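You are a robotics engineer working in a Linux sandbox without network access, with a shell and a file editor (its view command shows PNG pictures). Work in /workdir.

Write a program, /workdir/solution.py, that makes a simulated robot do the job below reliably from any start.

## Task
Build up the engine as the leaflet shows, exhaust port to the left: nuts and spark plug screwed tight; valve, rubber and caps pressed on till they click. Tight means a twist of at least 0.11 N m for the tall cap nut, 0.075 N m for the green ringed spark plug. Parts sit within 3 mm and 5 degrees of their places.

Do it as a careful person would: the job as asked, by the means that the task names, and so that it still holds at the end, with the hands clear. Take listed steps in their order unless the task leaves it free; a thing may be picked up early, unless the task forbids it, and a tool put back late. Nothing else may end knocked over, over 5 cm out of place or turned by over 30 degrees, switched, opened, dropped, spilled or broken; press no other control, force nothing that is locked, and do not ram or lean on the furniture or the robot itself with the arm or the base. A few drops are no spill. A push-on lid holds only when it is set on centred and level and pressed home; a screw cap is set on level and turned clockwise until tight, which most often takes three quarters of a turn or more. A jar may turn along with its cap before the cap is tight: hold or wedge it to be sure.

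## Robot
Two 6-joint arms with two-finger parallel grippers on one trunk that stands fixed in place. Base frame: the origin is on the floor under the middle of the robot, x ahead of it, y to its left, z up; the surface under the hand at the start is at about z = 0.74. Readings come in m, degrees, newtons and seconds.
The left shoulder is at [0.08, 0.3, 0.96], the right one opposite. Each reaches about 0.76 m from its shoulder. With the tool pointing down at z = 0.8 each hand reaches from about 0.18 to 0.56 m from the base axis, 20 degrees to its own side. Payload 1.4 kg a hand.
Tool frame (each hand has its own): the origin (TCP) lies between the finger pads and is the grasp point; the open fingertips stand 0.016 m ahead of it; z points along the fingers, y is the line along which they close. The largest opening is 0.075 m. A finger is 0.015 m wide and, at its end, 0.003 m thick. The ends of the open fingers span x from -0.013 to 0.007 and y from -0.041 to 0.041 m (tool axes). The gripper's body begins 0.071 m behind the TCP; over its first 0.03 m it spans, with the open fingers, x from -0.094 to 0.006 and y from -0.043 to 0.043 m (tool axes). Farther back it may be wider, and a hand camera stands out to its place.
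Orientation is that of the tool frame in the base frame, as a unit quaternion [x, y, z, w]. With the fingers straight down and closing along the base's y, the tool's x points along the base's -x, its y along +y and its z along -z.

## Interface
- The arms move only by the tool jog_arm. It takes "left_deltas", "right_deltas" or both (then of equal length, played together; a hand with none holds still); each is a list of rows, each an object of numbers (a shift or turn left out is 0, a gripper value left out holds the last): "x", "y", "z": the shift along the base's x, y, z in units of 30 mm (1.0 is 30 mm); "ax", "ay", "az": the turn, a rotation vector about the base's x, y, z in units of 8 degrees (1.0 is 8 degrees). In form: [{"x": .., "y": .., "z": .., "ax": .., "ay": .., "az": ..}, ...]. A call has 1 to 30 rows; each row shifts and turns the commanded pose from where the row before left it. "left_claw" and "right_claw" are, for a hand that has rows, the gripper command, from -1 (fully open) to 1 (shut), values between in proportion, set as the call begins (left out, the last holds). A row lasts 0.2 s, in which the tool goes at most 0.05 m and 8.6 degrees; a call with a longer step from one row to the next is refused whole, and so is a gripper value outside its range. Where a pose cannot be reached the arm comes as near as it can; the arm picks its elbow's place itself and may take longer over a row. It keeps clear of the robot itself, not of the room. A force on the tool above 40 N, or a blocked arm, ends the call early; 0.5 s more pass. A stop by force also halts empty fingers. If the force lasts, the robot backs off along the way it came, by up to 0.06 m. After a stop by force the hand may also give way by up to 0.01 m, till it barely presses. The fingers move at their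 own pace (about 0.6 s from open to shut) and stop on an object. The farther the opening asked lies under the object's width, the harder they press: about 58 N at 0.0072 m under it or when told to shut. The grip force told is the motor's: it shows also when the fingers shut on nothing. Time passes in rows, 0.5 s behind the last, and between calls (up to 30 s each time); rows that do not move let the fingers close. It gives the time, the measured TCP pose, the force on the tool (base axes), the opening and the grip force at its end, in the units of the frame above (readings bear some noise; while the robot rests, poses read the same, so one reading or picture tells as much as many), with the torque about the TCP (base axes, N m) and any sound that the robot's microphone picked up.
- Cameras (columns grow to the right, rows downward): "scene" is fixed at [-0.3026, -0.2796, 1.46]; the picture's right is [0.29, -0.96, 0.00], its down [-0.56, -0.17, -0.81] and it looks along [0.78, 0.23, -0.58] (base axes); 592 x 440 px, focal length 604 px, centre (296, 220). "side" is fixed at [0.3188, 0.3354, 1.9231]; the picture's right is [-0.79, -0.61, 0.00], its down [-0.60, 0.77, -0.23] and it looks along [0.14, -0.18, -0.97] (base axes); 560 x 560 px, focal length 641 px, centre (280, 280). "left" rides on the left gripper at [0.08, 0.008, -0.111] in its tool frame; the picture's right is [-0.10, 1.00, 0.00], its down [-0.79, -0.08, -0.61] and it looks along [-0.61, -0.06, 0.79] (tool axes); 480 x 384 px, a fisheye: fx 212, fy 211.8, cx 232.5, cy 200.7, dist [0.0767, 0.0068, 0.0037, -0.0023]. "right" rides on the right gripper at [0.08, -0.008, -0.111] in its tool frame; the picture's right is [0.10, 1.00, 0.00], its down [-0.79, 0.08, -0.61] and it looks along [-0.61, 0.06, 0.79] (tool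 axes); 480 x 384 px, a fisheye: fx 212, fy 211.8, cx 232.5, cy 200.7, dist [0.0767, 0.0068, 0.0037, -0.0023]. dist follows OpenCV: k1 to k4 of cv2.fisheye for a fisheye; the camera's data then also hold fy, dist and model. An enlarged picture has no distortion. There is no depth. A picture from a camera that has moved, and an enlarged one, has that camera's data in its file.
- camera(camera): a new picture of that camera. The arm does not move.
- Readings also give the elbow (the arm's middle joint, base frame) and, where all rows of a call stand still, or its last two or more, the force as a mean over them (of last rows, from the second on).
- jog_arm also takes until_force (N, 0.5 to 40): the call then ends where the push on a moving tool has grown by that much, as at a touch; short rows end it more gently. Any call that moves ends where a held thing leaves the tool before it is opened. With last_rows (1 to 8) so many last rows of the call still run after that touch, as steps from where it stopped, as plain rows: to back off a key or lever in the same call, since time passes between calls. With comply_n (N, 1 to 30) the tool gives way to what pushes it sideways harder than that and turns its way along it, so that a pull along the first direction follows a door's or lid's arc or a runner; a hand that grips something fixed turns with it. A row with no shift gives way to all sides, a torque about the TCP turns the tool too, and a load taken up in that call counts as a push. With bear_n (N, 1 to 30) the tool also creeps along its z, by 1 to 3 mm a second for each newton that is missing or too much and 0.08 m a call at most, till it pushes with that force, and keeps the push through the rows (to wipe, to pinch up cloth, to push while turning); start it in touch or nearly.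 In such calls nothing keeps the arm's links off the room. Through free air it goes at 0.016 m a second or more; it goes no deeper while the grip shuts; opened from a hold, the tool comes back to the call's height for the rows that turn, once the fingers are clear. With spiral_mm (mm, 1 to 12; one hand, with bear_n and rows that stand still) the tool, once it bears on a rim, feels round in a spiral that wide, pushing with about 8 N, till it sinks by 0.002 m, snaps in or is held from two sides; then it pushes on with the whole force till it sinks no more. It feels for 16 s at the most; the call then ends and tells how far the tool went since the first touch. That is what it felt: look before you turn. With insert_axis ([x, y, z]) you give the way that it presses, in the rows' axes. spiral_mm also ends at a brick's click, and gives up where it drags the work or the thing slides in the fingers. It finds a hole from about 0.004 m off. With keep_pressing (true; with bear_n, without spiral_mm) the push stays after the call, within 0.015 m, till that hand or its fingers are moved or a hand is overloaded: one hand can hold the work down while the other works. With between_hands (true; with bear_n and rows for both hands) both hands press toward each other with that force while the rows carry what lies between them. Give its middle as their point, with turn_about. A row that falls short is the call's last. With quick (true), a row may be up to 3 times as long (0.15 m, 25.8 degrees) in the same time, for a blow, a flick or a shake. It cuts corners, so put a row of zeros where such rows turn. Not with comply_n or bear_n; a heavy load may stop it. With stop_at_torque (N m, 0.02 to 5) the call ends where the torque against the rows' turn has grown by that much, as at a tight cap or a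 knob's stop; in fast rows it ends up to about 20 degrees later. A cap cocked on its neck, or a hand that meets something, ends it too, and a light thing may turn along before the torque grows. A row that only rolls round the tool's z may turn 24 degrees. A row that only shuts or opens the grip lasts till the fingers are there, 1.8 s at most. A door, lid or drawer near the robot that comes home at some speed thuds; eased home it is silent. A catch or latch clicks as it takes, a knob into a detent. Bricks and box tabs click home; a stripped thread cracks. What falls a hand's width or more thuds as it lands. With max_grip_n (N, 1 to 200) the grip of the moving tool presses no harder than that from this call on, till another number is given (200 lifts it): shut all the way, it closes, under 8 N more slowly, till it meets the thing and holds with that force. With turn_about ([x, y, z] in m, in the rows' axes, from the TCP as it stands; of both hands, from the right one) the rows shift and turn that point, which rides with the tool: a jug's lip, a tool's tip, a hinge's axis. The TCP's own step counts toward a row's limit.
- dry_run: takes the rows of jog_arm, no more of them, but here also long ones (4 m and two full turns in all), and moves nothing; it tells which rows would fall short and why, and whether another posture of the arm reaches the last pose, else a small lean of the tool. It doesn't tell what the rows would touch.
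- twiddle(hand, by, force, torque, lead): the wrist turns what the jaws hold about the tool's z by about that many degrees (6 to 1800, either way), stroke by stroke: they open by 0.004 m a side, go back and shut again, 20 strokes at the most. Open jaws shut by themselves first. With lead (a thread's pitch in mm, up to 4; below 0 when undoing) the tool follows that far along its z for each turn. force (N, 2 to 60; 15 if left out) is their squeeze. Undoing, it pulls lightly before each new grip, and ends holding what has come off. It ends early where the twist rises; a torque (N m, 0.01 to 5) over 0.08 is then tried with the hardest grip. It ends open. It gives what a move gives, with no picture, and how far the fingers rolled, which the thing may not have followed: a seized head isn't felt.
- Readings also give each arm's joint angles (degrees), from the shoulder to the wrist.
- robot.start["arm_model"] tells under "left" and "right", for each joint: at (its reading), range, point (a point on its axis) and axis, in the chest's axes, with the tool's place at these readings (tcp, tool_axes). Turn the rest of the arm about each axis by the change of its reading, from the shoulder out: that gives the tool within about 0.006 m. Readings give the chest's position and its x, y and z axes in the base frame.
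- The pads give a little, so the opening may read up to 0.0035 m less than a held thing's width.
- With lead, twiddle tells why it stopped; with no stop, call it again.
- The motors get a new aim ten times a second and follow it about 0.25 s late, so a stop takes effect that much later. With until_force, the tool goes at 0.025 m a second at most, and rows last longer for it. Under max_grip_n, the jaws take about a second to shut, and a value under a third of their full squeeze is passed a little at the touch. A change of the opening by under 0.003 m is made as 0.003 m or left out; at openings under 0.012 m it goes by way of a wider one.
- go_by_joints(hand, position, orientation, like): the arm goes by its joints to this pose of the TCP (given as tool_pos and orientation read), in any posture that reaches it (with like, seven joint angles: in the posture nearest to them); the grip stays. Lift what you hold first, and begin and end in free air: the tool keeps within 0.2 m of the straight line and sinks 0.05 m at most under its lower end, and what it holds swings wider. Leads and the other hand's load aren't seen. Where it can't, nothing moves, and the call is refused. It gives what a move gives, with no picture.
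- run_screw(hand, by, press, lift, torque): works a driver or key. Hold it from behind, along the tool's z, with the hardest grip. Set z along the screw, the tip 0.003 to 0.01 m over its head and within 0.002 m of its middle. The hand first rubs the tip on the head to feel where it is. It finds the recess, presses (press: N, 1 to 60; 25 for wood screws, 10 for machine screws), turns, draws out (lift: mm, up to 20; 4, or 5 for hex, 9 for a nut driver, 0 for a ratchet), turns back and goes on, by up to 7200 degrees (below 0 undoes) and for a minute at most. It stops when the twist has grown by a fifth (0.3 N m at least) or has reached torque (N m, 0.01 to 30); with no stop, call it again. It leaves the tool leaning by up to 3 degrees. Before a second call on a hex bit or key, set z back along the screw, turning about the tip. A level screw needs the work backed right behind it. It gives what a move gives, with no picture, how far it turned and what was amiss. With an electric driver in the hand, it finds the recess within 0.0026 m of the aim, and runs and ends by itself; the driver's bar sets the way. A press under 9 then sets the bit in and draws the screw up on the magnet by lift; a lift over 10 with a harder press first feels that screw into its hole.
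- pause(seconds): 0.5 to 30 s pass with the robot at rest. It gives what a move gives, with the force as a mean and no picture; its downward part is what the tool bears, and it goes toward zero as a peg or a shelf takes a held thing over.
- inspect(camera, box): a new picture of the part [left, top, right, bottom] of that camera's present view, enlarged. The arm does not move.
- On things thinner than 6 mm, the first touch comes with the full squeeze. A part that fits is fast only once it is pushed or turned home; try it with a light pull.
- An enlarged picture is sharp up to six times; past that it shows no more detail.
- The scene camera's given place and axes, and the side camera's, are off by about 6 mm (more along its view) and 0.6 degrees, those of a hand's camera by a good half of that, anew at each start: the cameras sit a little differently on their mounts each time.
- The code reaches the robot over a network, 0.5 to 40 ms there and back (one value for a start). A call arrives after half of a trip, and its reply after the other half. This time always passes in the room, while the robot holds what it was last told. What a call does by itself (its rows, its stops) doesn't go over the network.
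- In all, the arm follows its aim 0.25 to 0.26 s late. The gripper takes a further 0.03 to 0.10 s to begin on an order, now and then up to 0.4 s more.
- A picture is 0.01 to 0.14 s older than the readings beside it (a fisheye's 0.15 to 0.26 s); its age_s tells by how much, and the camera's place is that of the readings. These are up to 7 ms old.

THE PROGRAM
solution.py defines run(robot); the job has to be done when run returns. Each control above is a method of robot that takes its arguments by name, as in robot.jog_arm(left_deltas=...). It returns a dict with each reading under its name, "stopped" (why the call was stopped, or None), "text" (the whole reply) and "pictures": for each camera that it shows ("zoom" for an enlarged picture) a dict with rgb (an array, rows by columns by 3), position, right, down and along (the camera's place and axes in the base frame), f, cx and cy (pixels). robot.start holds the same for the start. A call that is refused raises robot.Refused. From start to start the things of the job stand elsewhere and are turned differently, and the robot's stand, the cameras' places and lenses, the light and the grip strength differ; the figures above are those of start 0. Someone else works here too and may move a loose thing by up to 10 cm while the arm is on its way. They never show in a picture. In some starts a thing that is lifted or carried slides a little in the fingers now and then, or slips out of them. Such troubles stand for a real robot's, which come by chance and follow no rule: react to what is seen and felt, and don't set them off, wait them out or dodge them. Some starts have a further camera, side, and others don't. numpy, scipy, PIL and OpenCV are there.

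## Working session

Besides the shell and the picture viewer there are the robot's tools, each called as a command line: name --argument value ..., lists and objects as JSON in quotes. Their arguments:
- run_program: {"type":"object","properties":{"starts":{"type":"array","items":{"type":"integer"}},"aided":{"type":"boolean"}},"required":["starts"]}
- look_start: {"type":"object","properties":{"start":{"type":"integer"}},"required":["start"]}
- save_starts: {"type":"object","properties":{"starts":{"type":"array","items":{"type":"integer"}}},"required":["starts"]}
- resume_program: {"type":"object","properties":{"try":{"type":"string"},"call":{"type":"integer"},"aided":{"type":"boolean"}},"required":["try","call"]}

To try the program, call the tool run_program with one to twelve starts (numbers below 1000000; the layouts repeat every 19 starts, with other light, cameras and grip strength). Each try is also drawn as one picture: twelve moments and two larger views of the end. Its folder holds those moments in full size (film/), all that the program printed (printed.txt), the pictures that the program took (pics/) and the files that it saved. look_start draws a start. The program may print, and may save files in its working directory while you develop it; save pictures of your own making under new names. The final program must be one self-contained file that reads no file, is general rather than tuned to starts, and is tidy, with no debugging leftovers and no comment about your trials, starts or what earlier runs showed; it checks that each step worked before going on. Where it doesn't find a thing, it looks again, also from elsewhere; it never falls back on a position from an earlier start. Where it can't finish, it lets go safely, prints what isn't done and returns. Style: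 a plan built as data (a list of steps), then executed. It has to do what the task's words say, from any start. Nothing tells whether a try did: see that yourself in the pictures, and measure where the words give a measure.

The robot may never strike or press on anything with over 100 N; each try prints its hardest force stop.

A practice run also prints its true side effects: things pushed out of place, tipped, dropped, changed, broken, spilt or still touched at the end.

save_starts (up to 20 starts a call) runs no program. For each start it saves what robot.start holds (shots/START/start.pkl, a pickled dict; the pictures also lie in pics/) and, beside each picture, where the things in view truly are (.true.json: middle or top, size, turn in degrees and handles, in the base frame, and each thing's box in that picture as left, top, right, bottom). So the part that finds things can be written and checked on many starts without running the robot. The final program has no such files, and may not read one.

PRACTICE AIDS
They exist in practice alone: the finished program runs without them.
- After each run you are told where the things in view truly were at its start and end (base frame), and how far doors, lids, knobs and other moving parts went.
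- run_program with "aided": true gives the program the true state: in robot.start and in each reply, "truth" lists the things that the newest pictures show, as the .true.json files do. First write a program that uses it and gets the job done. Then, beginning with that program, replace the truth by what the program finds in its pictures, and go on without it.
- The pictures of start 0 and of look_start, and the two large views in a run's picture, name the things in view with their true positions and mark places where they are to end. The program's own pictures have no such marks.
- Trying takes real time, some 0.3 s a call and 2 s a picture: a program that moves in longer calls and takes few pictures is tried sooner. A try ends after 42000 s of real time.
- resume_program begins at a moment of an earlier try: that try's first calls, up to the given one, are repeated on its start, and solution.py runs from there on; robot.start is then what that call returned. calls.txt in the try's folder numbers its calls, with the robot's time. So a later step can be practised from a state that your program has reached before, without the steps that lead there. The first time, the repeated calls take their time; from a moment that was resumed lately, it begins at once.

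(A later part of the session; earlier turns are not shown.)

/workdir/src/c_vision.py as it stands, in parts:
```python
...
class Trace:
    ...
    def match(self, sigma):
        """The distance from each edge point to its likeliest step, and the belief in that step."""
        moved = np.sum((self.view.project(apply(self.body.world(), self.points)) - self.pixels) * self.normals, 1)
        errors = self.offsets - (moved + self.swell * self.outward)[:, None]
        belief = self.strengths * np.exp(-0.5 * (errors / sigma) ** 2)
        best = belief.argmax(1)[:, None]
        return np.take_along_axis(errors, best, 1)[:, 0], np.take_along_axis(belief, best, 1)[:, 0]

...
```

run_program --starts '[9,1,16,0,3,8,2,5,10,12,13,7]'

```text
start 9: the program ran to its end; ended at 890 s after 900 calls; force stops 0; side effects: none; picture: runs/066_start9/film.png
truly, at the start (base frame, m): base gasket middle [0.32, 0.125, 0.755], turned -105.0 degrees; copper head gasket middle [0.351, 0.241, 0.755], turned -105.0 degrees; finned barrel middle [0.511, 0.103, 0.777], turned 93.0 degrees; cylinder head middle [0.511, 0.3, 0.756], turned -16.0 degrees; hollow dowel middle [0.662, 0.052, 0.748], turned -68.0 degrees; hollow dowel middle [0.408, -0.37, 0.748], turned -119.0 degrees; thick washer middle [0.308, -0.025, 0.756], turned -90.0 degrees; thick washer middle [0.308, -0.075, 0.756], turned -90.0 degrees; thick washer middle [0.308, -0.125, 0.756], turned -90.0 degrees; thick washer middle [0.308, -0.175, 0.756], turned -90.0 degrees; tall cap nut middle [0.392, -0.057, 0.752], turned 65.0 degrees; tall cap nut middle [0.405, -0.104, 0.747], turned -170.0 degrees; tall cap nut middle [0.35, -0.125, 0.761], turned -90.0 degrees; tall cap nut middle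 [0.293, -0.274, 0.747], turned -171.0 degrees; green ringed spark plug middle [0.586, -0.253, 0.75], turned -114.0 degrees; plug cap middle [0.474, -0.322, 0.75], turned -133.0 degrees
truly, at the end (base frame, m): base gasket middle [0.49, -0.091, 0.833], turned -90.0 degrees; copper head gasket middle [0.351, 0.241, 0.755], turned -105.0 degrees; finned barrel middle [0.49, -0.08, 0.861], turned -90.0 degrees; cylinder head middle [0.511, 0.3, 0.756], turned -16.0 degrees; hollow dowel middle [0.461, -0.061, 0.835], turned -72.0 degrees; hollow dowel middle [0.519, -0.119, 0.835], turned -49.0 degrees; thick washer middle [0.308, -0.025, 0.756], turned -90.0 degrees; thick washer middle [0.308, -0.075, 0.756], turned -90.0 degrees; thick washer middle [0.308, -0.125, 0.756], turned -90.0 degrees; thick washer middle [0.308, -0.175, 0.756], turned -90.0 degrees; tall cap nut middle [0.392, -0.057, 0.752], turned 65.0 degrees; tall cap nut middle [0.405, -0.104, 0.747], turned -170.0 degrees; tall cap nut middle [0.35, -0.125, 0.761], turned -90.0 degrees; tall cap nut middle [0.293, -0.274, 0.747], turned -171.0 degrees; green ringed spark plug middle [0.586, -0.253, 0.75], turned -114.0 degrees; plug cap middle [0.474, -0.322, 0.75], turned -133.0 degrees
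FAILED [(6, 'barrel')]
END 6 [(6, 'barrel')]

start 1: the program ran to its end; ended at 1764 s after 2101 calls; force stops 0; side effects: none; picture: runs/066_start1/film.png
truly, at the start (base frame, m): base gasket middle [0.28, 0.121, 0.755], turned -85.0 degrees; copper head gasket middle [0.269, 0.241, 0.755], turned -85.0 degrees; finned barrel middle [0.415, 0.088, 0.777], turned -66.0 degrees; cylinder head middle [0.431, 0.293, 0.756], turned -84.0 degrees; hollow dowel middle [0.527, -0.141, 0.748], turned -106.0 degrees; hollow dowel middle [0.515, -0.236, 0.748], turned 165.0 degrees; thick washer middle [0.2, -0.032, 0.756], turned -92.0 degrees; thick washer middle [0.199, -0.082, 0.756], turned -92.0 degrees; thick washer middle [0.197, -0.132, 0.756], turned -92.0 degrees; thick washer middle [0.196, -0.182, 0.756], turned -92.0 degrees; tall cap nut middle [0.31, 0.04, 0.747], turned -117.0 degrees; tall cap nut middle [0.268, -0.111, 0.754], turned 87.0 degrees; tall cap nut middle [0.33, -0.179, 0.753], turned 160.0 degrees; tall cap nut middle [0.238, -0.184, 0.761], turned -92.0 degrees; green ringed spark plug middle [0.359, -0.291, 0.751], turned -48.0 degrees; plug cap middle [0.526, -0.278, 0.75], turned -17.0 degrees
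truly, at the end (base frame, m): base gasket middle [0.389, -0.09, 0.843], turned 1.0 degrees; copper head gasket middle [0.269, 0.241, 0.755], turned -85.0 degrees; finned barrel middle [0.342, -0.558, 0.777], turned 150.0 degrees; cylinder head middle [0.431, 0.293, 0.756], turned -84.0 degrees; hollow dowel middle [0.419, -0.119, 0.835], turned -100.0 degrees; hollow dowel middle [0.371, -0.066, 0.84], turned -146.0 degrees; thick washer middle [0.2, -0.032, 0.756], turned -92.0 degrees; thick washer middle [0.199, -0.082, 0.756], turned -92.0 degrees; thick washer middle [0.197, -0.132, 0.756], turned -92.0 degrees; thick washer middle [0.196, -0.182, 0.756], turned -92.0 degrees; tall cap nut middle [0.31, 0.04, 0.747], turned -117.0 degrees; tall cap nut middle [0.268, -0.111, 0.754], turned 87.0 degrees; tall cap nut middle [0.33, -0.179, 0.753], turned 160.0 degrees; tall cap nut middle [0.238, -0.184, 0.761], turned -92.0 degrees; green ringed spark plug middle [0.359, -0.291, 0.751], turned -48.0 degrees; plug cap middle [0.526, -0.278, 0.75], turned -17.0 degrees
2097 put down False [15.76 -0.38 32.92 -0.17 -5.12 -0.56]
END 6 [(4, 'dowel'), (6, 'barrel')]

start 16: the program ran to its end; ended at 3035 s after 2403 calls; force stops 0; side effects: none; picture: runs/066_start16/film.png
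truly, at the start (base frame, m): base gasket middle [0.28, 0.164, 0.755], turned -97.0 degrees; copper head gasket middle [0.296, 0.283, 0.755], turned -97.0 degrees; finned barrel middle [0.44, 0.126, 0.777], turned 118.0 degrees; cylinder head middle [0.441, 0.286, 0.756], turned -80.0 degrees; hollow dowel middle [0.488, 0.005, 0.754], turned -15.0 degrees; hollow dowel middle [0.213, 0.069, 0.748], turned 175.0 degrees; thick washer middle [0.258, 0.025, 0.756], turned -90.0 degrees; thick washer middle [0.258, -0.025, 0.756], turned -90.0 degrees; thick washer middle [0.258, -0.075, 0.756], turned -90.0 degrees; thick washer middle [0.258, -0.125, 0.756], turned -90.0 degrees; tall cap nut middle [0.346, 0.045, 0.747], turned -179.0 degrees; tall cap nut middle [0.346, -0.067, 0.746], turned -166.0 degrees; tall cap nut middle [0.298, -0.101, 0.754], turned 91.0 degrees; tall cap nut middle [0.328, -0.135, 0.754], turned 5.0 degrees; green ringed spark plug middle [0.529, -0.198, 0.753], turned 0.0 degrees; plug cap middle [0.306, -0.273, 0.75], turned 166.0 degrees
truly, at the end (base frame, m): base gasket middle [0.44, -0.039, 0.833], turned 180.0 degrees; copper head gasket middle [0.439, -0.04, 0.898], turned 179.0 degrees; finned barrel middle [0.44, -0.029, 0.86], turned -90.0 degrees; cylinder head middle [0.44, -0.04, 0.915], turned -90.0 degrees; hollow dowel middle [0.411, -0.011, 0.835], turned 82.0 degrees; hollow dowel middle [0.469, -0.069, 0.835], turned 94.0 degrees; thick washer middle [0.469, -0.011, 0.912], turned -138.0 degrees; thick washer middle [0.411, -0.07, 0.912], turned -24.0 degrees; thick washer middle [0.49, -0.546, 0.741], turned 79.0 degrees; thick washer middle [0.411, -0.012, 0.912], turned -172.0 degrees; tall cap nut middle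 [0.346, 0.045, 0.747], turned -179.0 degrees; tall cap nut middle [0.348, -0.067, 0.747], turned -179.0 degrees; tall cap nut middle [0.411, -0.069, 0.931], turned 39.0 degrees; tall cap nut middle [0.469, -0.069, 0.924], turned -23.0 degrees; green ringed spark plug middle [0.529, -0.198, 0.753], turned 0.0 degrees; plug cap middle [0.306, -0.273, 0.75], turned 166.0 degrees
<run_path>.Trouble: the right arm did not get through
CK call 2403 t 3035 cpu 311 crash

start 0: the program ran to its end; ended at 4439 s after 2368 calls; force stops 1, the hardest at 40 N; side effects: none; picture: runs/066_start0/film.png
truly, at the start (base frame, m): base gasket middle [0.546, 0.226, 0.755], turned -135.0 degrees; copper head gasket middle [0.631, 0.312, 0.755], turned -135.0 degrees; finned barrel middle [0.677, 0.128, 0.777], turned -108.0 degrees; cylinder head middle [0.797, 0.244, 0.756], turned -70.0 degrees; hollow dowel middle [0.549, 0.329, 0.748], turned 131.0 degrees; hollow dowel middle [0.577, -0.137, 0.748], turned -74.0 degrees; thick washer middle [0.412, 0.118, 0.756], turned -135.0 degrees; thick washer middle [0.377, 0.083, 0.756], turned -135.0 degrees; thick washer middle [0.342, 0.047, 0.756], turned -135.0 degrees; thick washer middle [0.306, 0.012, 0.756], turned -135.0 degrees; tall cap nut middle [0.446, 0.052, 0.754], turned 167.0 degrees; tall cap nut middle [0.337, 0.097, 0.747], turned -22.0 degrees; tall cap nut middle [0.412, 0.011, 0.754], turned 81.0 degrees; tall cap nut middle [0.253, -0.034, 0.752], turned -47.0 degrees; green ringed spark plug middle [0.323, -0.139, 0.757], turned -135.0 degrees; plug cap middle [0.477, -0.206, 0.75], turned 31.0 degrees
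truly, at the end (base frame, m): base gasket middle [0.494, -0.057, 0.833], turned -135.0 degrees; copper head gasket middle [0.495, -0.057, 0.898], turned -136.0 degrees; finned barrel middle [0.503, -0.049, 0.86], turned -135.0 degrees; cylinder head middle [0.495, -0.056, 0.915], turned -135.0 degrees; hollow dowel middle [0.495, -0.016, 0.835], turned 90.0 degrees; hollow dowel middle [0.495, -0.097, 0.835], turned -78.0 degrees; thick washer middle [0.536, -0.056, 0.912], turned -81.0 degrees; thick washer middle [0.453, -0.057, 0.912], turned -39.0 degrees; thick washer middle [0.495, -0.098, 0.912], turned -60.0 degrees; thick washer middle [0.495, -0.015, 0.912], turned -75.0 degrees; tall cap nut middle [0.495, -0.016, 0.929], turned -169.0 degrees; tall cap nut middle [0.536, -0.057, 0.928], turned -48.0 degrees; tall cap nut middle [0.495, -0.098, 0.926], turned 102.0 degrees; tall cap nut middle [0.454, -0.057, 0.926], turned 137.0 degrees; green ringed spark plug middle [0.318, -0.137, 0.756], turned -135.0 degrees; plug cap middle [0.477, -0.206, 0.75], turned 31.0 degrees
<run_path>.Trouble: the right arm did not get through
CK call 2368 t 4440 cpu 233 crash

start 3: the program ran to its end; ended at 2040 s after 2451 calls; force stops 0; side effects: none; picture: runs/066_start3/film.png
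truly, at the start (base frame, m): base gasket middle [0.545, 0.183, 0.755], turned -135.0 degrees; copper head gasket middle [0.629, 0.268, 0.755], turned -135.0 degrees; finned barrel middle [0.611, 0.067, 0.777], turned 57.0 degrees; cylinder head middle [0.796, 0.238, 0.756], turned 16.0 degrees; hollow dowel middle [0.53, 0.286, 0.748], turned -59.0 degrees; hollow dowel middle [0.425, -0.334, 0.748], turned -166.0 degrees; thick washer middle [0.412, 0.118, 0.756], turned -135.0 degrees; thick washer middle [0.377, 0.083, 0.756], turned -135.0 degrees; thick washer middle [0.342, 0.047, 0.756], turned -135.0 degrees; thick washer middle [0.306, 0.012, 0.756], turned -135.0 degrees; tall cap nut middle [0.476, 0.084, 0.754], turned 12.0 degrees; tall cap nut middle [0.377, 0.161, 0.747], turned -179.0 degrees; tall cap nut middle [0.371, 0.018, 0.761], turned -135.0 degrees; tall cap nut middle [0.294, 0.071, 0.747], turned 97.0 degrees; green ringed spark plug middle [0.469, -0.172, 0.756], turned -149.0 degrees; plug cap middle [0.373, -0.232, 0.75], turned 113.0 degrees
truly, at the end (base frame, m): base gasket middle [0.496, -0.057, 0.843], turned -137.0 degrees; copper head gasket middle [0.629, 0.268, 0.755], turned -135.0 degrees; finned barrel middle [0.456, -0.449, 0.777], turned 154.0 degrees; cylinder head middle [0.796, 0.238, 0.756], turned 16.0 degrees; hollow dowel middle [0.5, -0.023, 0.84], turned -119.0 degrees; thick washer middle [0.412, 0.118, 0.756], turned -135.0 degrees; thick washer middle [0.377, 0.083, 0.756], turned -135.0 degrees; thick washer middle [0.342, 0.047, 0.756], turned -135.0 degrees; thick washer middle [0.306, 0.012, 0.756], turned -135.0 degrees; tall cap nut middle [0.476, 0.084, 0.754], turned 12.0 degrees; tall cap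 nut middle [0.377, 0.161, 0.747], turned -179.0 degrees; tall cap nut middle [0.371, 0.018, 0.761], turned -135.0 degrees; tall cap nut middle [0.294, 0.071, 0.747], turned 97.0 degrees; green ringed spark plug middle [0.469, -0.172, 0.756], turned -149.0 degrees; plug cap middle [0.373, -0.232, 0.75], turned 113.0 degrees; reed valve middle [0.434, -0.117, 0.824], turned 45.0 degrees
2447 put down False [ 16.7  -10.77  29.7   -0.25  -1.17  -0.52]
END 6 [(4, 'dowel'), (5, 'base gasket'), (6, 'barrel')]

start 8: the program ran to its end; ended at 4872 s after 2838 calls; force stops 0; side effects: engine nut on the floor; picture: runs/066_start8/film.png
truly, at the start (base frame, m): base gasket middle [0.35, 0.105, 0.755], turned -90.0 degrees; copper head gasket middle [0.35, 0.225, 0.755], turned -90.0 degrees; finned barrel middle [0.497, 0.145, 0.777], turned -171.0 degrees; cylinder head middle [0.499, 0.273, 0.756], turned 177.0 degrees; hollow dowel middle [0.404, 0.351, 0.748], turned -37.0 degrees; hollow dowel middle [0.309, -0.278, 0.748], turned -175.0 degrees; thick washer middle [0.308, -0.025, 0.756], turned -90.0 degrees; thick washer middle [0.308, -0.075, 0.756], turned -90.0 degrees; thick washer middle [0.308, -0.125, 0.756], turned -90.0 degrees; thick washer middle [0.308, -0.175, 0.756], turned -90.0 degrees; tall cap nut middle [0.375, 0.021, 0.754], turned 75.0 degrees; tall cap nut middle [0.383, -0.041, 0.754], turned 119.0 degrees; tall cap nut middle [0.399, -0.147, 0.746], turned 152.0 degrees; tall cap nut middle [0.277, -0.209, 0.746], turned -179.0 degrees; green ringed spark plug middle [0.396, -0.234, 0.749], turned 178.0 degrees; plug cap middle [0.372, -0.317, 0.75], turned -109.0 degrees
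truly, at the end (base frame, m): base gasket middle [0.49, -0.09, 0.833], turned -89.0 degrees; copper head gasket middle [0.49, -0.091, 0.898], turned -90.0 degrees; finned barrel middle [0.49, -0.079, 0.86], turned -90.0 degrees; cylinder head middle [0.49, -0.09, 0.915], turned -91.0 degrees; hollow dowel middle [0.461, -0.061, 0.835], turned -73.0 degrees; thick washer middle [0.461, -0.062, 0.912], turned -33.0 degrees; thick washer middle [0.519, -0.12, 0.912], turned -105.0 degrees; thick washer middle [0.46, -0.119, 0.912], turned -59.0 degrees; thick washer middle [0.52, -0.061, 0.912], turned -119.0 degrees; tall cap nut middle [0.461, -0.061, 0.926], turned -165.0 degrees; tall cap nut middle [0.519, -0.119, 0.926], turned 152.0 degrees; tall cap nut middle [0.461, -0.119, 0.93], turned -139.0 degrees; tall cap nut middle [0.147, -0.205, 0.007], turned 142.0 degrees; green ringed spark plug middle [0.483, -0.084, 0.94], turned -91.0 degrees; plug cap middle [0.372, -0.317, 0.75], turned -109.0 degrees; reed valve middle [0.49, -0.176, 0.824], turned -90.0 degrees
<run_path>.Trouble: the right arm did not get through
CK call 2838 t 4872 cpu 305 crash

start 2: the program ran to its end; ended at 1667 s after 1723 calls; force stops 0; side effects: none; picture: runs/066_start2/film.png
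truly, at the start (base frame, m): base gasket middle [0.362, 0.07, 0.755], turned -90.0 degrees; copper head gasket middle [0.362, 0.19, 0.755], turned -90.0 degrees; finned barrel middle [0.56, -0.003, 0.777], turned -106.0 degrees; cylinder head middle [0.535, 0.171, 0.756], turned 133.0 degrees; hollow dowel middle [0.435, 0.264, 0.748], turned -134.0 degrees; hollow dowel middle [0.602, -0.404, 0.748], turned 145.0 degrees; thick washer middle [0.358, -0.075, 0.756], turned -90.0 degrees; thick washer middle [0.358, -0.125, 0.756], turned -90.0 degrees; thick washer middle [0.358, -0.175, 0.756], turned -90.0 degrees; thick washer middle [0.358, -0.225, 0.756], turned -90.0 degrees; tall cap nut middle [0.316, -0.056, 0.747], turned -10.0 degrees; tall cap nut middle [0.443, -0.1, 0.751], turned 112.0 degrees; tall cap nut middle [0.455, -0.188, 0.747], turned 177.0 degrees; tall cap nut middle [0.307, -0.313, 0.747], turned 61.0 degrees; green ringed spark plug middle [0.506, -0.37, 0.75], turned -115.0 degrees; plug cap middle [0.708, -0.264, 0.75], turned 58.0 degrees
truly, at the end (base frame, m): base gasket middle [0.54, -0.14, 0.843], turned -91.0 degrees; copper head gasket middle [0.362, 0.19, 0.755], turned -90.0 degrees; finned barrel middle [0.673, -0.438, 0.777], turned -134.0 degrees; cylinder head middle [0.535, 0.171, 0.756], turned 133.0 degrees; hollow dowel middle [0.519, -0.114, 0.84], turned -170.0 degrees; hollow dowel middle [0.569, -0.169, 0.835], turned -139.0 degrees; thick washer middle [0.358, -0.075, 0.756], turned -90.0 degrees; thick washer middle [0.358, -0.125, 0.756], turned -90.0 degrees; thick washer middle [0.358, -0.175, 0.756], turned -90.0 degrees; thick washer middle [0.358, -0.225, 0.756], turned -90.0 degrees; tall cap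 nut middle [0.316, -0.056, 0.747], turned -10.0 degrees; tall cap nut middle [0.443, -0.1, 0.751], turned 112.0 degrees; tall cap nut middle [0.455, -0.188, 0.747], turned 177.0 degrees; tall cap nut middle [0.307, -0.313, 0.747], turned 61.0 degrees; green ringed spark plug middle [0.506, -0.37, 0.75], turned -115.0 degrees; plug cap middle [0.708, -0.264, 0.75], turned 58.0 degrees
1719 put down False [-4.19 -3.62  2.38  0.44 -0.43 -0.42]
END 6 [(4, 'dowel'), (6, 'barrel')]

start 5: the program ran to its end; ended at 851 s after 958 calls; force stops 0; side effects: engine barrel is still touched; picture: runs/066_start5/film.png
truly, at the start (base frame, m): base gasket middle [0.587, 0.174, 0.755], turned -144.0 degrees; copper head gasket middle [0.684, 0.245, 0.755], turned -144.0 degrees; finned barrel middle [0.633, -0.012, 0.777], turned -121.0 degrees; cylinder head middle [0.759, 0.124, 0.756], turned 81.0 degrees; hollow dowel middle [0.257, -0.061, 0.748], turned -103.0 degrees; hollow dowel middle [0.55, -0.25, 0.748], turned 63.0 degrees; thick washer middle [0.448, 0.083, 0.756], turned -135.0 degrees; thick washer middle [0.412, 0.047, 0.756], turned -135.0 degrees; thick washer middle [0.377, 0.012, 0.756], turned -135.0 degrees; thick washer middle [0.342, -0.023, 0.756], turned -135.0 degrees; tall cap nut middle [0.513, 0.073, 0.754], turned 154.0 degrees; tall cap nut middle [0.483, -0.014, 0.747], turned -33.0 degrees; tall cap nut middle [0.329, 0.041, 0.747], turned -77.0 degrees; tall cap nut middle [0.384, -0.076, 0.754], turned -83.0 degrees; green ringed spark plug middle [0.502, -0.309, 0.75], turned -168.0 degrees; plug cap middle [0.213, -0.22, 0.75], turned -144.0 degrees
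truly, at the end (base frame, m): base gasket middle [0.53, -0.091, 0.833], turned -134.0 degrees; copper head gasket middle [0.684, 0.245, 0.755], turned -144.0 degrees; finned barrel middle [0.539, -0.086, 0.905], turned -135.0 degrees; cylinder head middle [0.759, 0.124, 0.756], turned 81.0 degrees; hollow dowel middle [0.53, -0.051, 0.835], turned -74.0 degrees; thick washer middle [0.448, 0.083, 0.756], turned -135.0 degrees; thick washer middle [0.412, 0.047, 0.756], turned -135.0 degrees; thick washer middle [0.377, 0.012, 0.756], turned -135.0 degrees; thick washer middle [0.342, -0.023, 0.756], turned -135.0 degrees; tall cap nut middle [0.513, 0.073, 0.754], turned 154.0 degrees; tall cap nut middle [0.483, -0.014, 0.747], turned -33.0 degrees; tall cap nut middle [0.329, 0.041, 0.747], turned -77.0 degrees; tall cap nut middle [0.384, -0.076, 0.754], turned -83.0 degrees; green ringed spark plug middle [0.502, -0.309, 0.75], turned -168.0 degrees; plug cap middle [0.213, -0.22, 0.75], turned -144.0 degrees; reed valve middle [0.47, -0.153, 0.824], turned 45.0 degrees
<run_path>.Trouble: the left arm finds no free way
CK call 958 t 851 cpu 135 crash

start 10: the program ran to its end; ended at 3644 s after 2914 calls; force stops 7, the hardest at 46 N; side effects: none; picture: runs/066_start10/film.png
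truly, at the start (base frame, m): base gasket middle [0.351, 0.209, 0.755], turned -95.0 degrees; copper head gasket middle [0.361, 0.328, 0.755], turned -95.0 degrees; finned barrel middle [0.516, 0.255, 0.777], turned -121.0 degrees; cylinder head middle [0.448, 0.46, 0.756], turned 27.0 degrees; hollow dowel middle [0.497, 0.128, 0.748], turned 134.0 degrees; hollow dowel middle [0.565, -0.078, 0.754], turned 74.0 degrees; thick washer middle [0.308, 0.075, 0.756], turned -90.0 degrees; thick washer middle [0.308, 0.025, 0.756], turned -90.0 degrees; thick washer middle [0.308, -0.025, 0.756], turned -90.0 degrees; thick washer middle [0.308, -0.075, 0.756], turned -90.0 degrees; tall cap nut middle [0.273, 0.164, 0.747], turned -91.0 degrees; tall cap nut middle [0.247, 0.102, 0.747], turned 90.0 degrees; tall cap nut middle [0.337, 0.004, 0.754], turned -66.0 degrees; tall cap nut middle [0.274, -0.056, 0.751], turned -85.0 degrees; green ringed spark plug middle [0.425, -0.111, 0.756], turned 81.0 degrees; plug cap middle [0.429, -0.198, 0.75], turned -112.0 degrees
truly, at the end (base frame, m): base gasket middle [0.49, 0.01, 0.833], turned -90.0 degrees; copper head gasket middle [0.49, 0.011, 0.898], turned -90.0 degrees; finned barrel middle [0.49, 0.021, 0.86], turned -90.0 degrees; cylinder head middle [0.49, 0.01, 0.915], turned -90.0 degrees; hollow dowel middle [0.519, -0.019, 0.835], turned -169.0 degrees; hollow dowel middle [0.461, 0.039, 0.835], turned -2.0 degrees; thick washer middle [0.519, 0.039, 0.912], turned -93.0 degrees; thick washer middle [0.461, -0.019, 0.912], turned -20.0 degrees; thick washer middle [0.519, -0.02, 0.912], turned -115.0 degrees; thick washer middle [0.461, 0.039, 0.912], turned -120.0 degrees; tall cap nut middle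 [0.461, -0.019, 0.926], turned 56.0 degrees; tall cap nut middle [0.681, -0.026, 0.747], turned -117.0 degrees; tall cap nut middle [0.519, -0.019, 0.932], turned -15.0 degrees; tall cap nut middle [0.461, 0.039, 0.929], turned 87.0 degrees; green ringed spark plug middle [0.49, 0.01, 0.935], turned -169.0 degrees; plug cap middle [0.49, 0.01, 0.962], turned -161.0 degrees
CK call 2912 t 3640 cpu 333 done 19 plug cap
END 19 [(13, 'nut'), (14, 'nut'), (16, 'nut')]

start 12: the program ran to its end; ended at 3618 s after 1907 calls; force stops 0; side effects: none; picture: runs/066_start12/film.png
truly, at the start (base frame, m): base gasket middle [0.228, 0.459, 0.755], turned -92.0 degrees; copper head gasket middle [0.232, 0.579, 0.755], turned -92.0 degrees; finned barrel middle [0.387, 0.444, 0.777], turned -144.0 degrees; cylinder head middle [0.406, 0.645, 0.756], turned -53.0 degrees; hollow dowel middle [0.526, 0.463, 0.748], turned -106.0 degrees; hollow dowel middle [0.301, 0.166, 0.748], turned -42.0 degrees; thick washer middle [0.208, 0.325, 0.756], turned -90.0 degrees; thick washer middle [0.208, 0.275, 0.756], turned -90.0 degrees; thick washer middle [0.208, 0.225, 0.756], turned -90.0 degrees; thick washer middle [0.208, 0.175, 0.756], turned -90.0 degrees; tall cap nut middle [0.309, 0.323, 0.75], turned 44.0 degrees; tall cap nut middle [0.301, 0.264, 0.747], turned -36.0 degrees; tall cap nut middle [0.25, 0.225, 0.761], turned -90.0 degrees; tall cap nut middle [0.195, 0.059, 0.747], turned -110.0 degrees; green ringed spark plug middle [0.619, 0.011, 0.75], turned 100.0 degrees; plug cap middle [0.234, 0.003, 0.75], turned 139.0 degrees
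truly, at the end (base frame, m): base gasket middle [0.39, 0.26, 0.833], turned -90.0 degrees; copper head gasket middle [0.389, 0.26, 0.898], turned -89.0 degrees; finned barrel middle [0.39, 0.27, 0.86], turned -90.0 degrees; cylinder head middle [0.39, 0.259, 0.915], turned -90.0 degrees; hollow dowel middle [0.419, 0.231, 0.835], turned -59.0 degrees; thick washer middle [0.204, 0.324, 0.756], turned -89.0 degrees; thick washer middle [0.419, 0.23, 0.912], turned 79.0 degrees; thick washer middle [0.419, 0.289, 0.912], turned 22.0 degrees; thick washer middle [0.206, 0.174, 0.756], turned -90.0 degrees; tall cap nut middle [0.309, 0.323, 0.75], turned 44.0 degrees; tall cap nut middle [0.361, 0.289, 0.925], turned 84.0 degrees; tall cap nut middle [0.419, 0.231, 0.928], turned -111.0 degrees; tall cap nut middle [0.195, 0.059, 0.747], turned -110.0 degrees; green ringed spark plug middle [0.619, 0.011, 0.75], turned 100.0 degrees; plug cap middle [0.234, 0.003, 0.75], turned 139.0 degrees; reed valve middle [0.39, 0.174, 0.824], turned 90.0 degrees
<run_path>.Trouble: the left arm did not get through
CK call 1907 t 3618 cpu 229 crash

start 13: the program ran to its end; ended at 3851 s after 2755 calls; force stops 1, the hardest at 43 N; side effects: none; picture: runs/066_start13/film.png
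truly, at the start (base frame, m): base gasket middle [0.304, 0.174, 0.755], turned -77.0 degrees; copper head gasket middle [0.276, 0.291, 0.755], turned -77.0 degrees; finned barrel middle [0.466, 0.135, 0.777], turned 27.0 degrees; cylinder head middle [0.418, 0.378, 0.756], turned 168.0 degrees; hollow dowel middle [0.606, 0.166, 0.748], turned -130.0 degrees; hollow dowel middle [0.214, -0.06, 0.748], turned 166.0 degrees; thick washer middle [0.258, 0.025, 0.756], turned -90.0 degrees; thick washer middle [0.258, -0.025, 0.756], turned -90.0 degrees; thick washer middle [0.258, -0.075, 0.756], turned -90.0 degrees; thick washer middle [0.258, -0.125, 0.756], turned -90.0 degrees; tall cap nut middle [0.367, 0.064, 0.747], turned -84.0 degrees; tall cap nut middle [0.356, -0.118, 0.747], turned -4.0 degrees; tall cap nut middle [0.333, -0.152, 0.754], turned -129.0 degrees; tall cap nut middle [0.224, -0.168, 0.751], turned -77.0 degrees; green ringed spark plug middle [0.481, -0.411, 0.771], turned -129.0 degrees; plug cap middle [0.632, -0.34, 0.75], turned 157.0 degrees
truly, at the end (base frame, m): base gasket middle [0.44, -0.041, 0.833], turned -90.0 degrees; copper head gasket middle [0.44, -0.04, 0.898], turned -90.0 degrees; finned barrel middle [0.44, -0.029, 0.86], turned -91.0 degrees; cylinder head middle [0.44, -0.04, 0.915], turned 90.0 degrees; hollow dowel middle [0.411, -0.011, 0.835], turned -124.0 degrees; thick washer middle [0.469, -0.011, 0.912], turned -78.0 degrees; thick washer middle [0.411, -0.068, 0.914], turned 159.0 degrees; thick washer middle [0.411, -0.011, 0.912], turned -128.0 degrees; thick washer middle [0.411, -0.068, 0.912], turned -103.0 degrees; tall cap nut middle [0.469, -0.011, 0.926], turned -110.0 degrees; tall cap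 nut middle [0.411, -0.011, 0.926], turned 57.0 degrees; tall cap nut middle [0.411, -0.069, 0.929], turned -148.0 degrees; tall cap nut middle [0.469, -0.069, 0.924], turned -27.0 degrees; green ringed spark plug middle [0.456, -0.033, 0.929], turned -112.0 degrees; plug cap middle [0.632, -0.34, 0.75], turned 157.0 degrees; reed valve middle [0.44, -0.126, 0.824], turned -90.0 degrees
FAILED [(9, 'washer'), (17, 'plug')]
END 17 [(9, 'washer'), (17, 'plug')]

start 7: the program ran to its end; ended at 3915 s after 2267 calls; force stops 1, the hardest at 55 N; side effects: none; picture: runs/066_start7/film.png
truly, at the start (base frame, m): base gasket middle [0.51, 0.216, 0.755], turned -130.0 degrees; copper head gasket middle [0.587, 0.308, 0.755], turned -130.0 degrees; finned barrel middle [0.619, 0.046, 0.777], turned -25.0 degrees; cylinder head middle [0.718, 0.178, 0.756], turned -17.0 degrees; hollow dowel middle [0.503, 0.104, 0.756], turned -8.0 degrees; hollow dowel middle [0.462, 0.028, 0.748], turned -111.0 degrees; thick washer middle [0.412, 0.118, 0.756], turned -135.0 degrees; thick washer middle [0.377, 0.083, 0.756], turned -135.0 degrees; thick washer middle [0.342, 0.047, 0.756], turned -135.0 degrees; thick washer middle [0.306, 0.012, 0.756], turned -135.0 degrees; tall cap nut middle [0.554, 0.142, 0.747], turned 17.0 degrees; tall cap nut middle [0.361, 0.144, 0.747], turned 163.0 degrees; tall cap nut middle [0.382, -0.013, 0.754], turned 96.0 degrees; tall cap nut middle [0.344, -0.076, 0.747], turned 162.0 degrees; green ringed spark plug middle [0.629, -0.266, 0.75], turned -47.0 degrees; plug cap middle [0.246, -0.113, 0.75], turned -67.0 degrees
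truly, at the end (base frame, m): base gasket middle [0.494, -0.057, 0.833], turned -135.0 degrees; copper head gasket middle [0.495, -0.056, 0.898], turned -136.0 degrees; finned barrel middle [0.503, -0.049, 0.86], turned -135.0 degrees; cylinder head middle [0.495, -0.057, 0.915], turned -135.0 degrees; hollow dowel middle [0.495, -0.016, 0.835], turned -23.0 degrees; hollow dowel middle [0.495, -0.098, 0.835], turned -68.0 degrees; thick washer middle [0.536, -0.056, 0.912], turned -87.0 degrees; thick washer middle [0.454, -0.057, 0.912], turned -82.0 degrees; thick washer middle [0.495, -0.098, 0.912], turned -52.0 degrees; thick washer middle [0.495, -0.015, 0.912], turned -67.0 degrees; tall cap nut middle [0.536, -0.057, 0.926], turned 82.0 degrees; tall cap nut middle [0.495, -0.016, 0.926], turned 70.0 degrees; tall cap nut middle [0.495, -0.098, 0.926], turned 139.0 degrees; tall cap nut middle [0.454, -0.057, 0.926], turned 131.0 degrees; green ringed spark plug middle [0.495, -0.057, 0.934], turned -135.0 degrees; plug cap middle [0.495, -0.057, 0.962], turned -87.0 degrees
FAILED [(0, 'oil cap'), (16, 'nut'), (18, 'plug cap')]
END 19 [(0, 'oil cap'), (16, 'nut'), (18, 'plug cap')]
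```

```bash
cd /workdir/dev; cat > dig.py <<'E'
import sys,glob,re
for d in sorted(glob.glob(f'/workdir/runs/{sys.argv[1]}_*'),key=lambda d:int(d.split('start')[1])):
    out=[];last=0;prev=None
    for l in open(d+'/log.txt'):
        m=re.match(r'CK call (\d+) t \d+ cpu \d+ (.*)',l)
        if m:
            n=int(m[1])
            if m[2].startswith(('done','surveyed')): out.append(f"{m[2].split()[1] if m[2][0]=='d' else 'S'}:{n-last}");last=n
            elif m[2] in('trouble','crash'): out.append(f'@{n}')
        elif re.match(r'[a-z ]+: |<run_path>|\w+Error',l):
            s=re.sub(r'the (oil cap|valve|rubber|dowel|base gasket|barrel|head gasket|head|washer|nut|plug cap|plug)\b','it',l.strip())[:75]
            out.append('["]' if s==prev else f'[{s}]');prev=s
        elif l.startswith('FAILED'): out.append('FAIL');last=n
    print(d.split('start')[1]+':',' '.join(out))
E
python3 dig.py 066
```

```text
0: S:105 1:52 2:48 3:49 4:69 5:44 6:128 7:133 8:52 9:95 10:52 11:52 [washer: it does not go on] @979 [washer: the fingers have missed it] @1012 12:225 13:68 14:167 [nut: the left arm cannot reach] @1389 [nut: the right arm was stopped: stopped in row 10 (right hand): the force o] @1486 [nut: the right arm was stopped: out of reach] @1628 FAIL [nut: the right arm was stopped: stopped in row 19 (right hand): the held th] @1832 16:224 [nut: the right arm cannot reach] @1984 [nut: it is not tight] @2164 [nut: it is not to be seen on its thread] @2326 FAIL [plug: the right arm did not get through] @2335 [plug: the fingers have missed it] @2358 [plug: the right arm did not get through] @2367 FAIL [try: script(ROBOT,STATE)] [<run_path>.Trouble: the right arm did not get through] @2368
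1: S:124 1:87 2:89 3:60 4:110 [dowel: it is not at its seat] @604 [dowel: no dowel is to be found] @712 ["] @827 FAIL 6:119 [barrel: it does not go on] @1432 ["] @1744 ["] @2082 FAIL
2: S:162 1:115 2:162 3:60 4:67 [dowel: it is not at its seat] @669 [dowel: no dowel is to be found] @797 ["] @942 FAIL 6:89 [barrel: it does not go on] @1408 [barrel: the right arm was stopped: stopped in row 4 (right hand): the held ] @1452 [barrel: it does not go on] @1709 FAIL
3: S:96 1:64 2:55 3:63 4:61 [dowel: it is not at its seat] @489 [dowel: no dowel is to be found] @636 ["] @760 FAIL [base gasket: it is not at its seat] @825 [base gasket: no base gasket is to be found] @954 ["] @1070 FAIL [barrel: it does not go on] @1577 ["] @2057 ["] @2436 FAIL
5: S:102 1:65 2:61 3:67 4:53 5:77 [base gasket: it does not go home] @566 6:158 [barrel: it does not go on] @951 [barrel: the left arm finds no free way] @956 ["] @957 FAIL [try: script(ROBOT,STATE)] [<run_path>.Trouble: the left arm finds no free way] @958
7: S:93 [oil cap: no hand can get at it] @100 ["] @106 ["] @112 FAIL 2:77 3:57 4:64 5:45 6:67 7:167 8:51 9:90 10:43 11:51 12:59 13:67 14:157 [nut: the right arm was stopped: stopped in row 10 (right hand): the force o] @1322 [nut: the right arm was stopped: stopped in row 6 (right hand): the held thi] @1390 15:323 [nut: the right arm was stopped: stopped in row 7 (right hand): the held thi] @1565 16:155 ["] @1711 ["] @1808 [nut: the right arm was stopped: stopped in row 14 (right hand): the held th] @1843 FAIL [plug: the right arm cannot reach] @1936 18:149 [plug cap: it does not go home] @2158 ["] @2215 ["] @2265 FAIL
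8: S:130 [oil cap: the right arm was stopped: stopped in row 3 (right hand): the held] @149 1:110 2:52 3:51 4:56 5:44 6:75 7:145 8:131 9:52 [washer: the left arm cannot reach] @1024 10:325 11:127 12:118 13:179 14:176 [nut: it is not tight] @2037 ["] @2176 [nut: it is not to be seen on its thread] @2212 FAIL [nut: it is not tight] @2494 ["] @2632 [nut: it is not to be seen on its thread] @2654 FAIL [nut: no hand can get at it] @2691 ["] @2697 ["] @2703 FAIL [plug: it is not to be seen on its thread] @2829 ["] @2833 ["] @2837 FAIL [try: script(ROBOT,STATE)] [<run_path>.Trouble: the right arm did not get through] @2838
9: S:122 1:58 [valve: the right arm was stopped: stopped in row 8 (right hand): the held t] @200 2:95 3:56 4:58 5:50 6:69 [barrel: the left arm was stopped: stopped in row 9 (left hand): the held th] @533 [barrel: it does not go on] @891 [barrel: the right arm was stopped: stopped in row 3 (right hand): the held ] @893 FAIL
10: S:126 1:78 2:74 3:82 4:99 5:45 6:98 7:87 8:61 9:112 10:53 11:50 [washer: it does not go on] @1218 12:318 13:75 [nut: the left arm was stopped: stopped in row 6 (left hand): the force on t] @1416 [nut: it is not to be seen on its thread] @1422 ["] @1426 FAIL [nut: it is not tight] @1690 [nut: the left arm did not get through] @1692 ["] @1694 FAIL [nut: it does not go on] @2005 16:679 [nut: the right arm was stopped: stopped in row 12 (right hand): the force o] @2526 [nut: the right arm was stopped: stopped in row 13 (right hand): the force o] @2538 [nut: the right arm was stopped: stopped in row 10 (right hand): the arm was] @2548 FAIL [plug: the right arm was stopped: stopped in row 4 (right hand): the force o] @2559 [plug: the left arm was stopped: stopped in row 20 (left hand): the held thi] @2672 18:144 [plug cap: it does not go home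] @2806 ["] @2870 19:220
12: S:122 1:59 2:96 3:56 4:68 5:52 6:71 7:213 8:64 9:86 10:86 [washer: it is not where it was] @990 ["] @1006 ["] @1022 FAIL ["] @1036 ["] @1049 [washer: the right arm was stopped: out of reach] @1065 FAIL 13:77 [nut: the left arm cannot reach] @1190 [nut: it is not tight] @1328 ["] @1466 FAIL [nut: the left arm cannot reach] @1630 [nut: it is not tight] @1768 ["] @1906 FAIL [try: script(ROBOT,STATE)] [<run_path>.Trouble: the left arm did not get through] @1907
13: S:117 1:124 2:60 3:61 4:53 5:54 6:73 [barrel: it is not where it was] @560 7:162 8:88 9:55 [washer: it does not go on] @1011 ["] @1181 [washer: the fingers have missed it] @1214 FAIL 11:212 [washer: it does not go on] @1630 [washer: it has slipped out of the fingers] @1684 12:348 13:57 14:230 15:176 [nut: the right arm was stopped: stopped in row 6 (right hand): the held thi] @2342 [nut: it is not tight] @2395 16:205 [nut: the left arm cannot reach] @2533 17:169 [plug: the right arm cannot reach] @2713 [plug: it is not to be seen on its thread] @2749 ["] @2754 FAIL
16: S:132 1:129 [valve: the fingers have missed it] @284 2:150 3:62 4:66 [dowel: it does not go on] @723 5:326 6:87 7:141 [head gasket: the left arm was stopped: stopped in row 6 (left hand): the he] @1113 8:138 9:60 [washer: it does not go on] @1460 [washer: it has shifted in the fingers] @1497 [washer: the right arm was stopped: stopped in row 4 (right hand): the held ] @1503 FAIL 11:62 12:60 13:84 14:169 [nut: it is not to be seen on its thread] @2099 ["] @2104 ["] @2108 FAIL [nut: no hand can get at it] @2149 [nut: it is not tight] @2369 [nut: the right arm did not get through] @2372 FAIL ["] @2397 ["] @2399 ["] @2401 FAIL [try: script(ROBOT,STATE)] [<run_path>.Trouble: the right arm did not get through] @2403
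```

```bash
cd /workdir; ls; wc -l dev/src/*.py; df -h /workdir | tail -1; nproc; free -g
```

```text
bak
dev
pics
runs
shots
solution.py
src
start0
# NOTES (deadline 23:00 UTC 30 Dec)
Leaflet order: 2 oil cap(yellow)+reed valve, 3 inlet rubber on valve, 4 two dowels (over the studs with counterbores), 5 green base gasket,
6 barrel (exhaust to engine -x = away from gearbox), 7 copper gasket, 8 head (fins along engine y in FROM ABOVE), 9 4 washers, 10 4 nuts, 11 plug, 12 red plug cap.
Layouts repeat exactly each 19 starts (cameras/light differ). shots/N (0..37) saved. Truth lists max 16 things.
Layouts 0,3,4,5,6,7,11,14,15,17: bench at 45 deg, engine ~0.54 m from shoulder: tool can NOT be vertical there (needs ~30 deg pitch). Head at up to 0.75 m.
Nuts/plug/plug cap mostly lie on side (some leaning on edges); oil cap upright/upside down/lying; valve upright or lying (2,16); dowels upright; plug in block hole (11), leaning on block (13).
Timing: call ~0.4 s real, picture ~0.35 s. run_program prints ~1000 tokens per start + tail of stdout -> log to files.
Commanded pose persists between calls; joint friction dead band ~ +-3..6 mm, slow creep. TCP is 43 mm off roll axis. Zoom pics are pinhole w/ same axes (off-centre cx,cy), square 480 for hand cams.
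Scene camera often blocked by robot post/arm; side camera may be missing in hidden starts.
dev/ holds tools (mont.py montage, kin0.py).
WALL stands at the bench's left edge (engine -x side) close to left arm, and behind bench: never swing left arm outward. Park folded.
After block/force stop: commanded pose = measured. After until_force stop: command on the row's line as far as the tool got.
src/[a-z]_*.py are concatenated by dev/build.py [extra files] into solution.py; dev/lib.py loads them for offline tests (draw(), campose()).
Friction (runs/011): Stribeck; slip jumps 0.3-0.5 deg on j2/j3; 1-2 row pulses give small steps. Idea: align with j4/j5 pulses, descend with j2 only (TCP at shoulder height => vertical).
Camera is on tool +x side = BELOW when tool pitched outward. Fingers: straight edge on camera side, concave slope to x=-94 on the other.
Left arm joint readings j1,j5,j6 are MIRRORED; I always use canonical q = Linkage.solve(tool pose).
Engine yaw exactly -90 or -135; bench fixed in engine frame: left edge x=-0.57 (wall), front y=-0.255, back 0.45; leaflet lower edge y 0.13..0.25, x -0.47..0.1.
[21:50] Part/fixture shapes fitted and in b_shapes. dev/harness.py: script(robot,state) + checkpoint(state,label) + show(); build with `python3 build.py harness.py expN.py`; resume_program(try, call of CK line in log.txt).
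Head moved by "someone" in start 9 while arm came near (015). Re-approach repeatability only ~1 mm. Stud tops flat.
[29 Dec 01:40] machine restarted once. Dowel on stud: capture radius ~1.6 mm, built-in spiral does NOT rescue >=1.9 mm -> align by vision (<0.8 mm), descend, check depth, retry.
dev/lay9.py: hard-coded layout 9 + plan() helper for physics tests. src/h_skills.py: take / line_up / insert.
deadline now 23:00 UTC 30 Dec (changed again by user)
[29 Dec] tracked command was 2.5 mm off (start offset/drift) -> anchor at start, after stops (both arms). Elbow 1.4 mm/deg when stretched. FT cannot give the lead. dev/snaps.py: Run('058').load/redo; harness SNAP=(run,n)
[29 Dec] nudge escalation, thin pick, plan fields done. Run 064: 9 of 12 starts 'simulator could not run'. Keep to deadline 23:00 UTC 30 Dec
[29 Dec 09:00] sandbox RAM 4 GB: survey peak cut 450->230 MB (12 parallel runs died). Fixed blind line_up (own camera cover). Gaskets: no skew, stopovers on rack. arm-arm margin 22 mm.
dev/t62.py (bash par.sh t62.py; ONLY=head) = offline feasibility; dev/vs.py RUN 612-638 cols scale = overlay sheet in /tmp/a.png. Resuming a resumed try diverged once (063).
[29 Dec 10:00] gearbox model refitted (false edges caused mis-lock); line_up takes wide+close; shake when stuck; watcher search unlimited; dev main continues past failed steps. ~1.2 s real per call, starts run in parallel
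/dev/vda        252G   12G   71G  14% /
2
               total        used        free      shared  buff/cache   available
Mem:               3           0           3           0           0           3
Swap:              0           0           0wc: 'dev/src/*.py': No such file or directory
```

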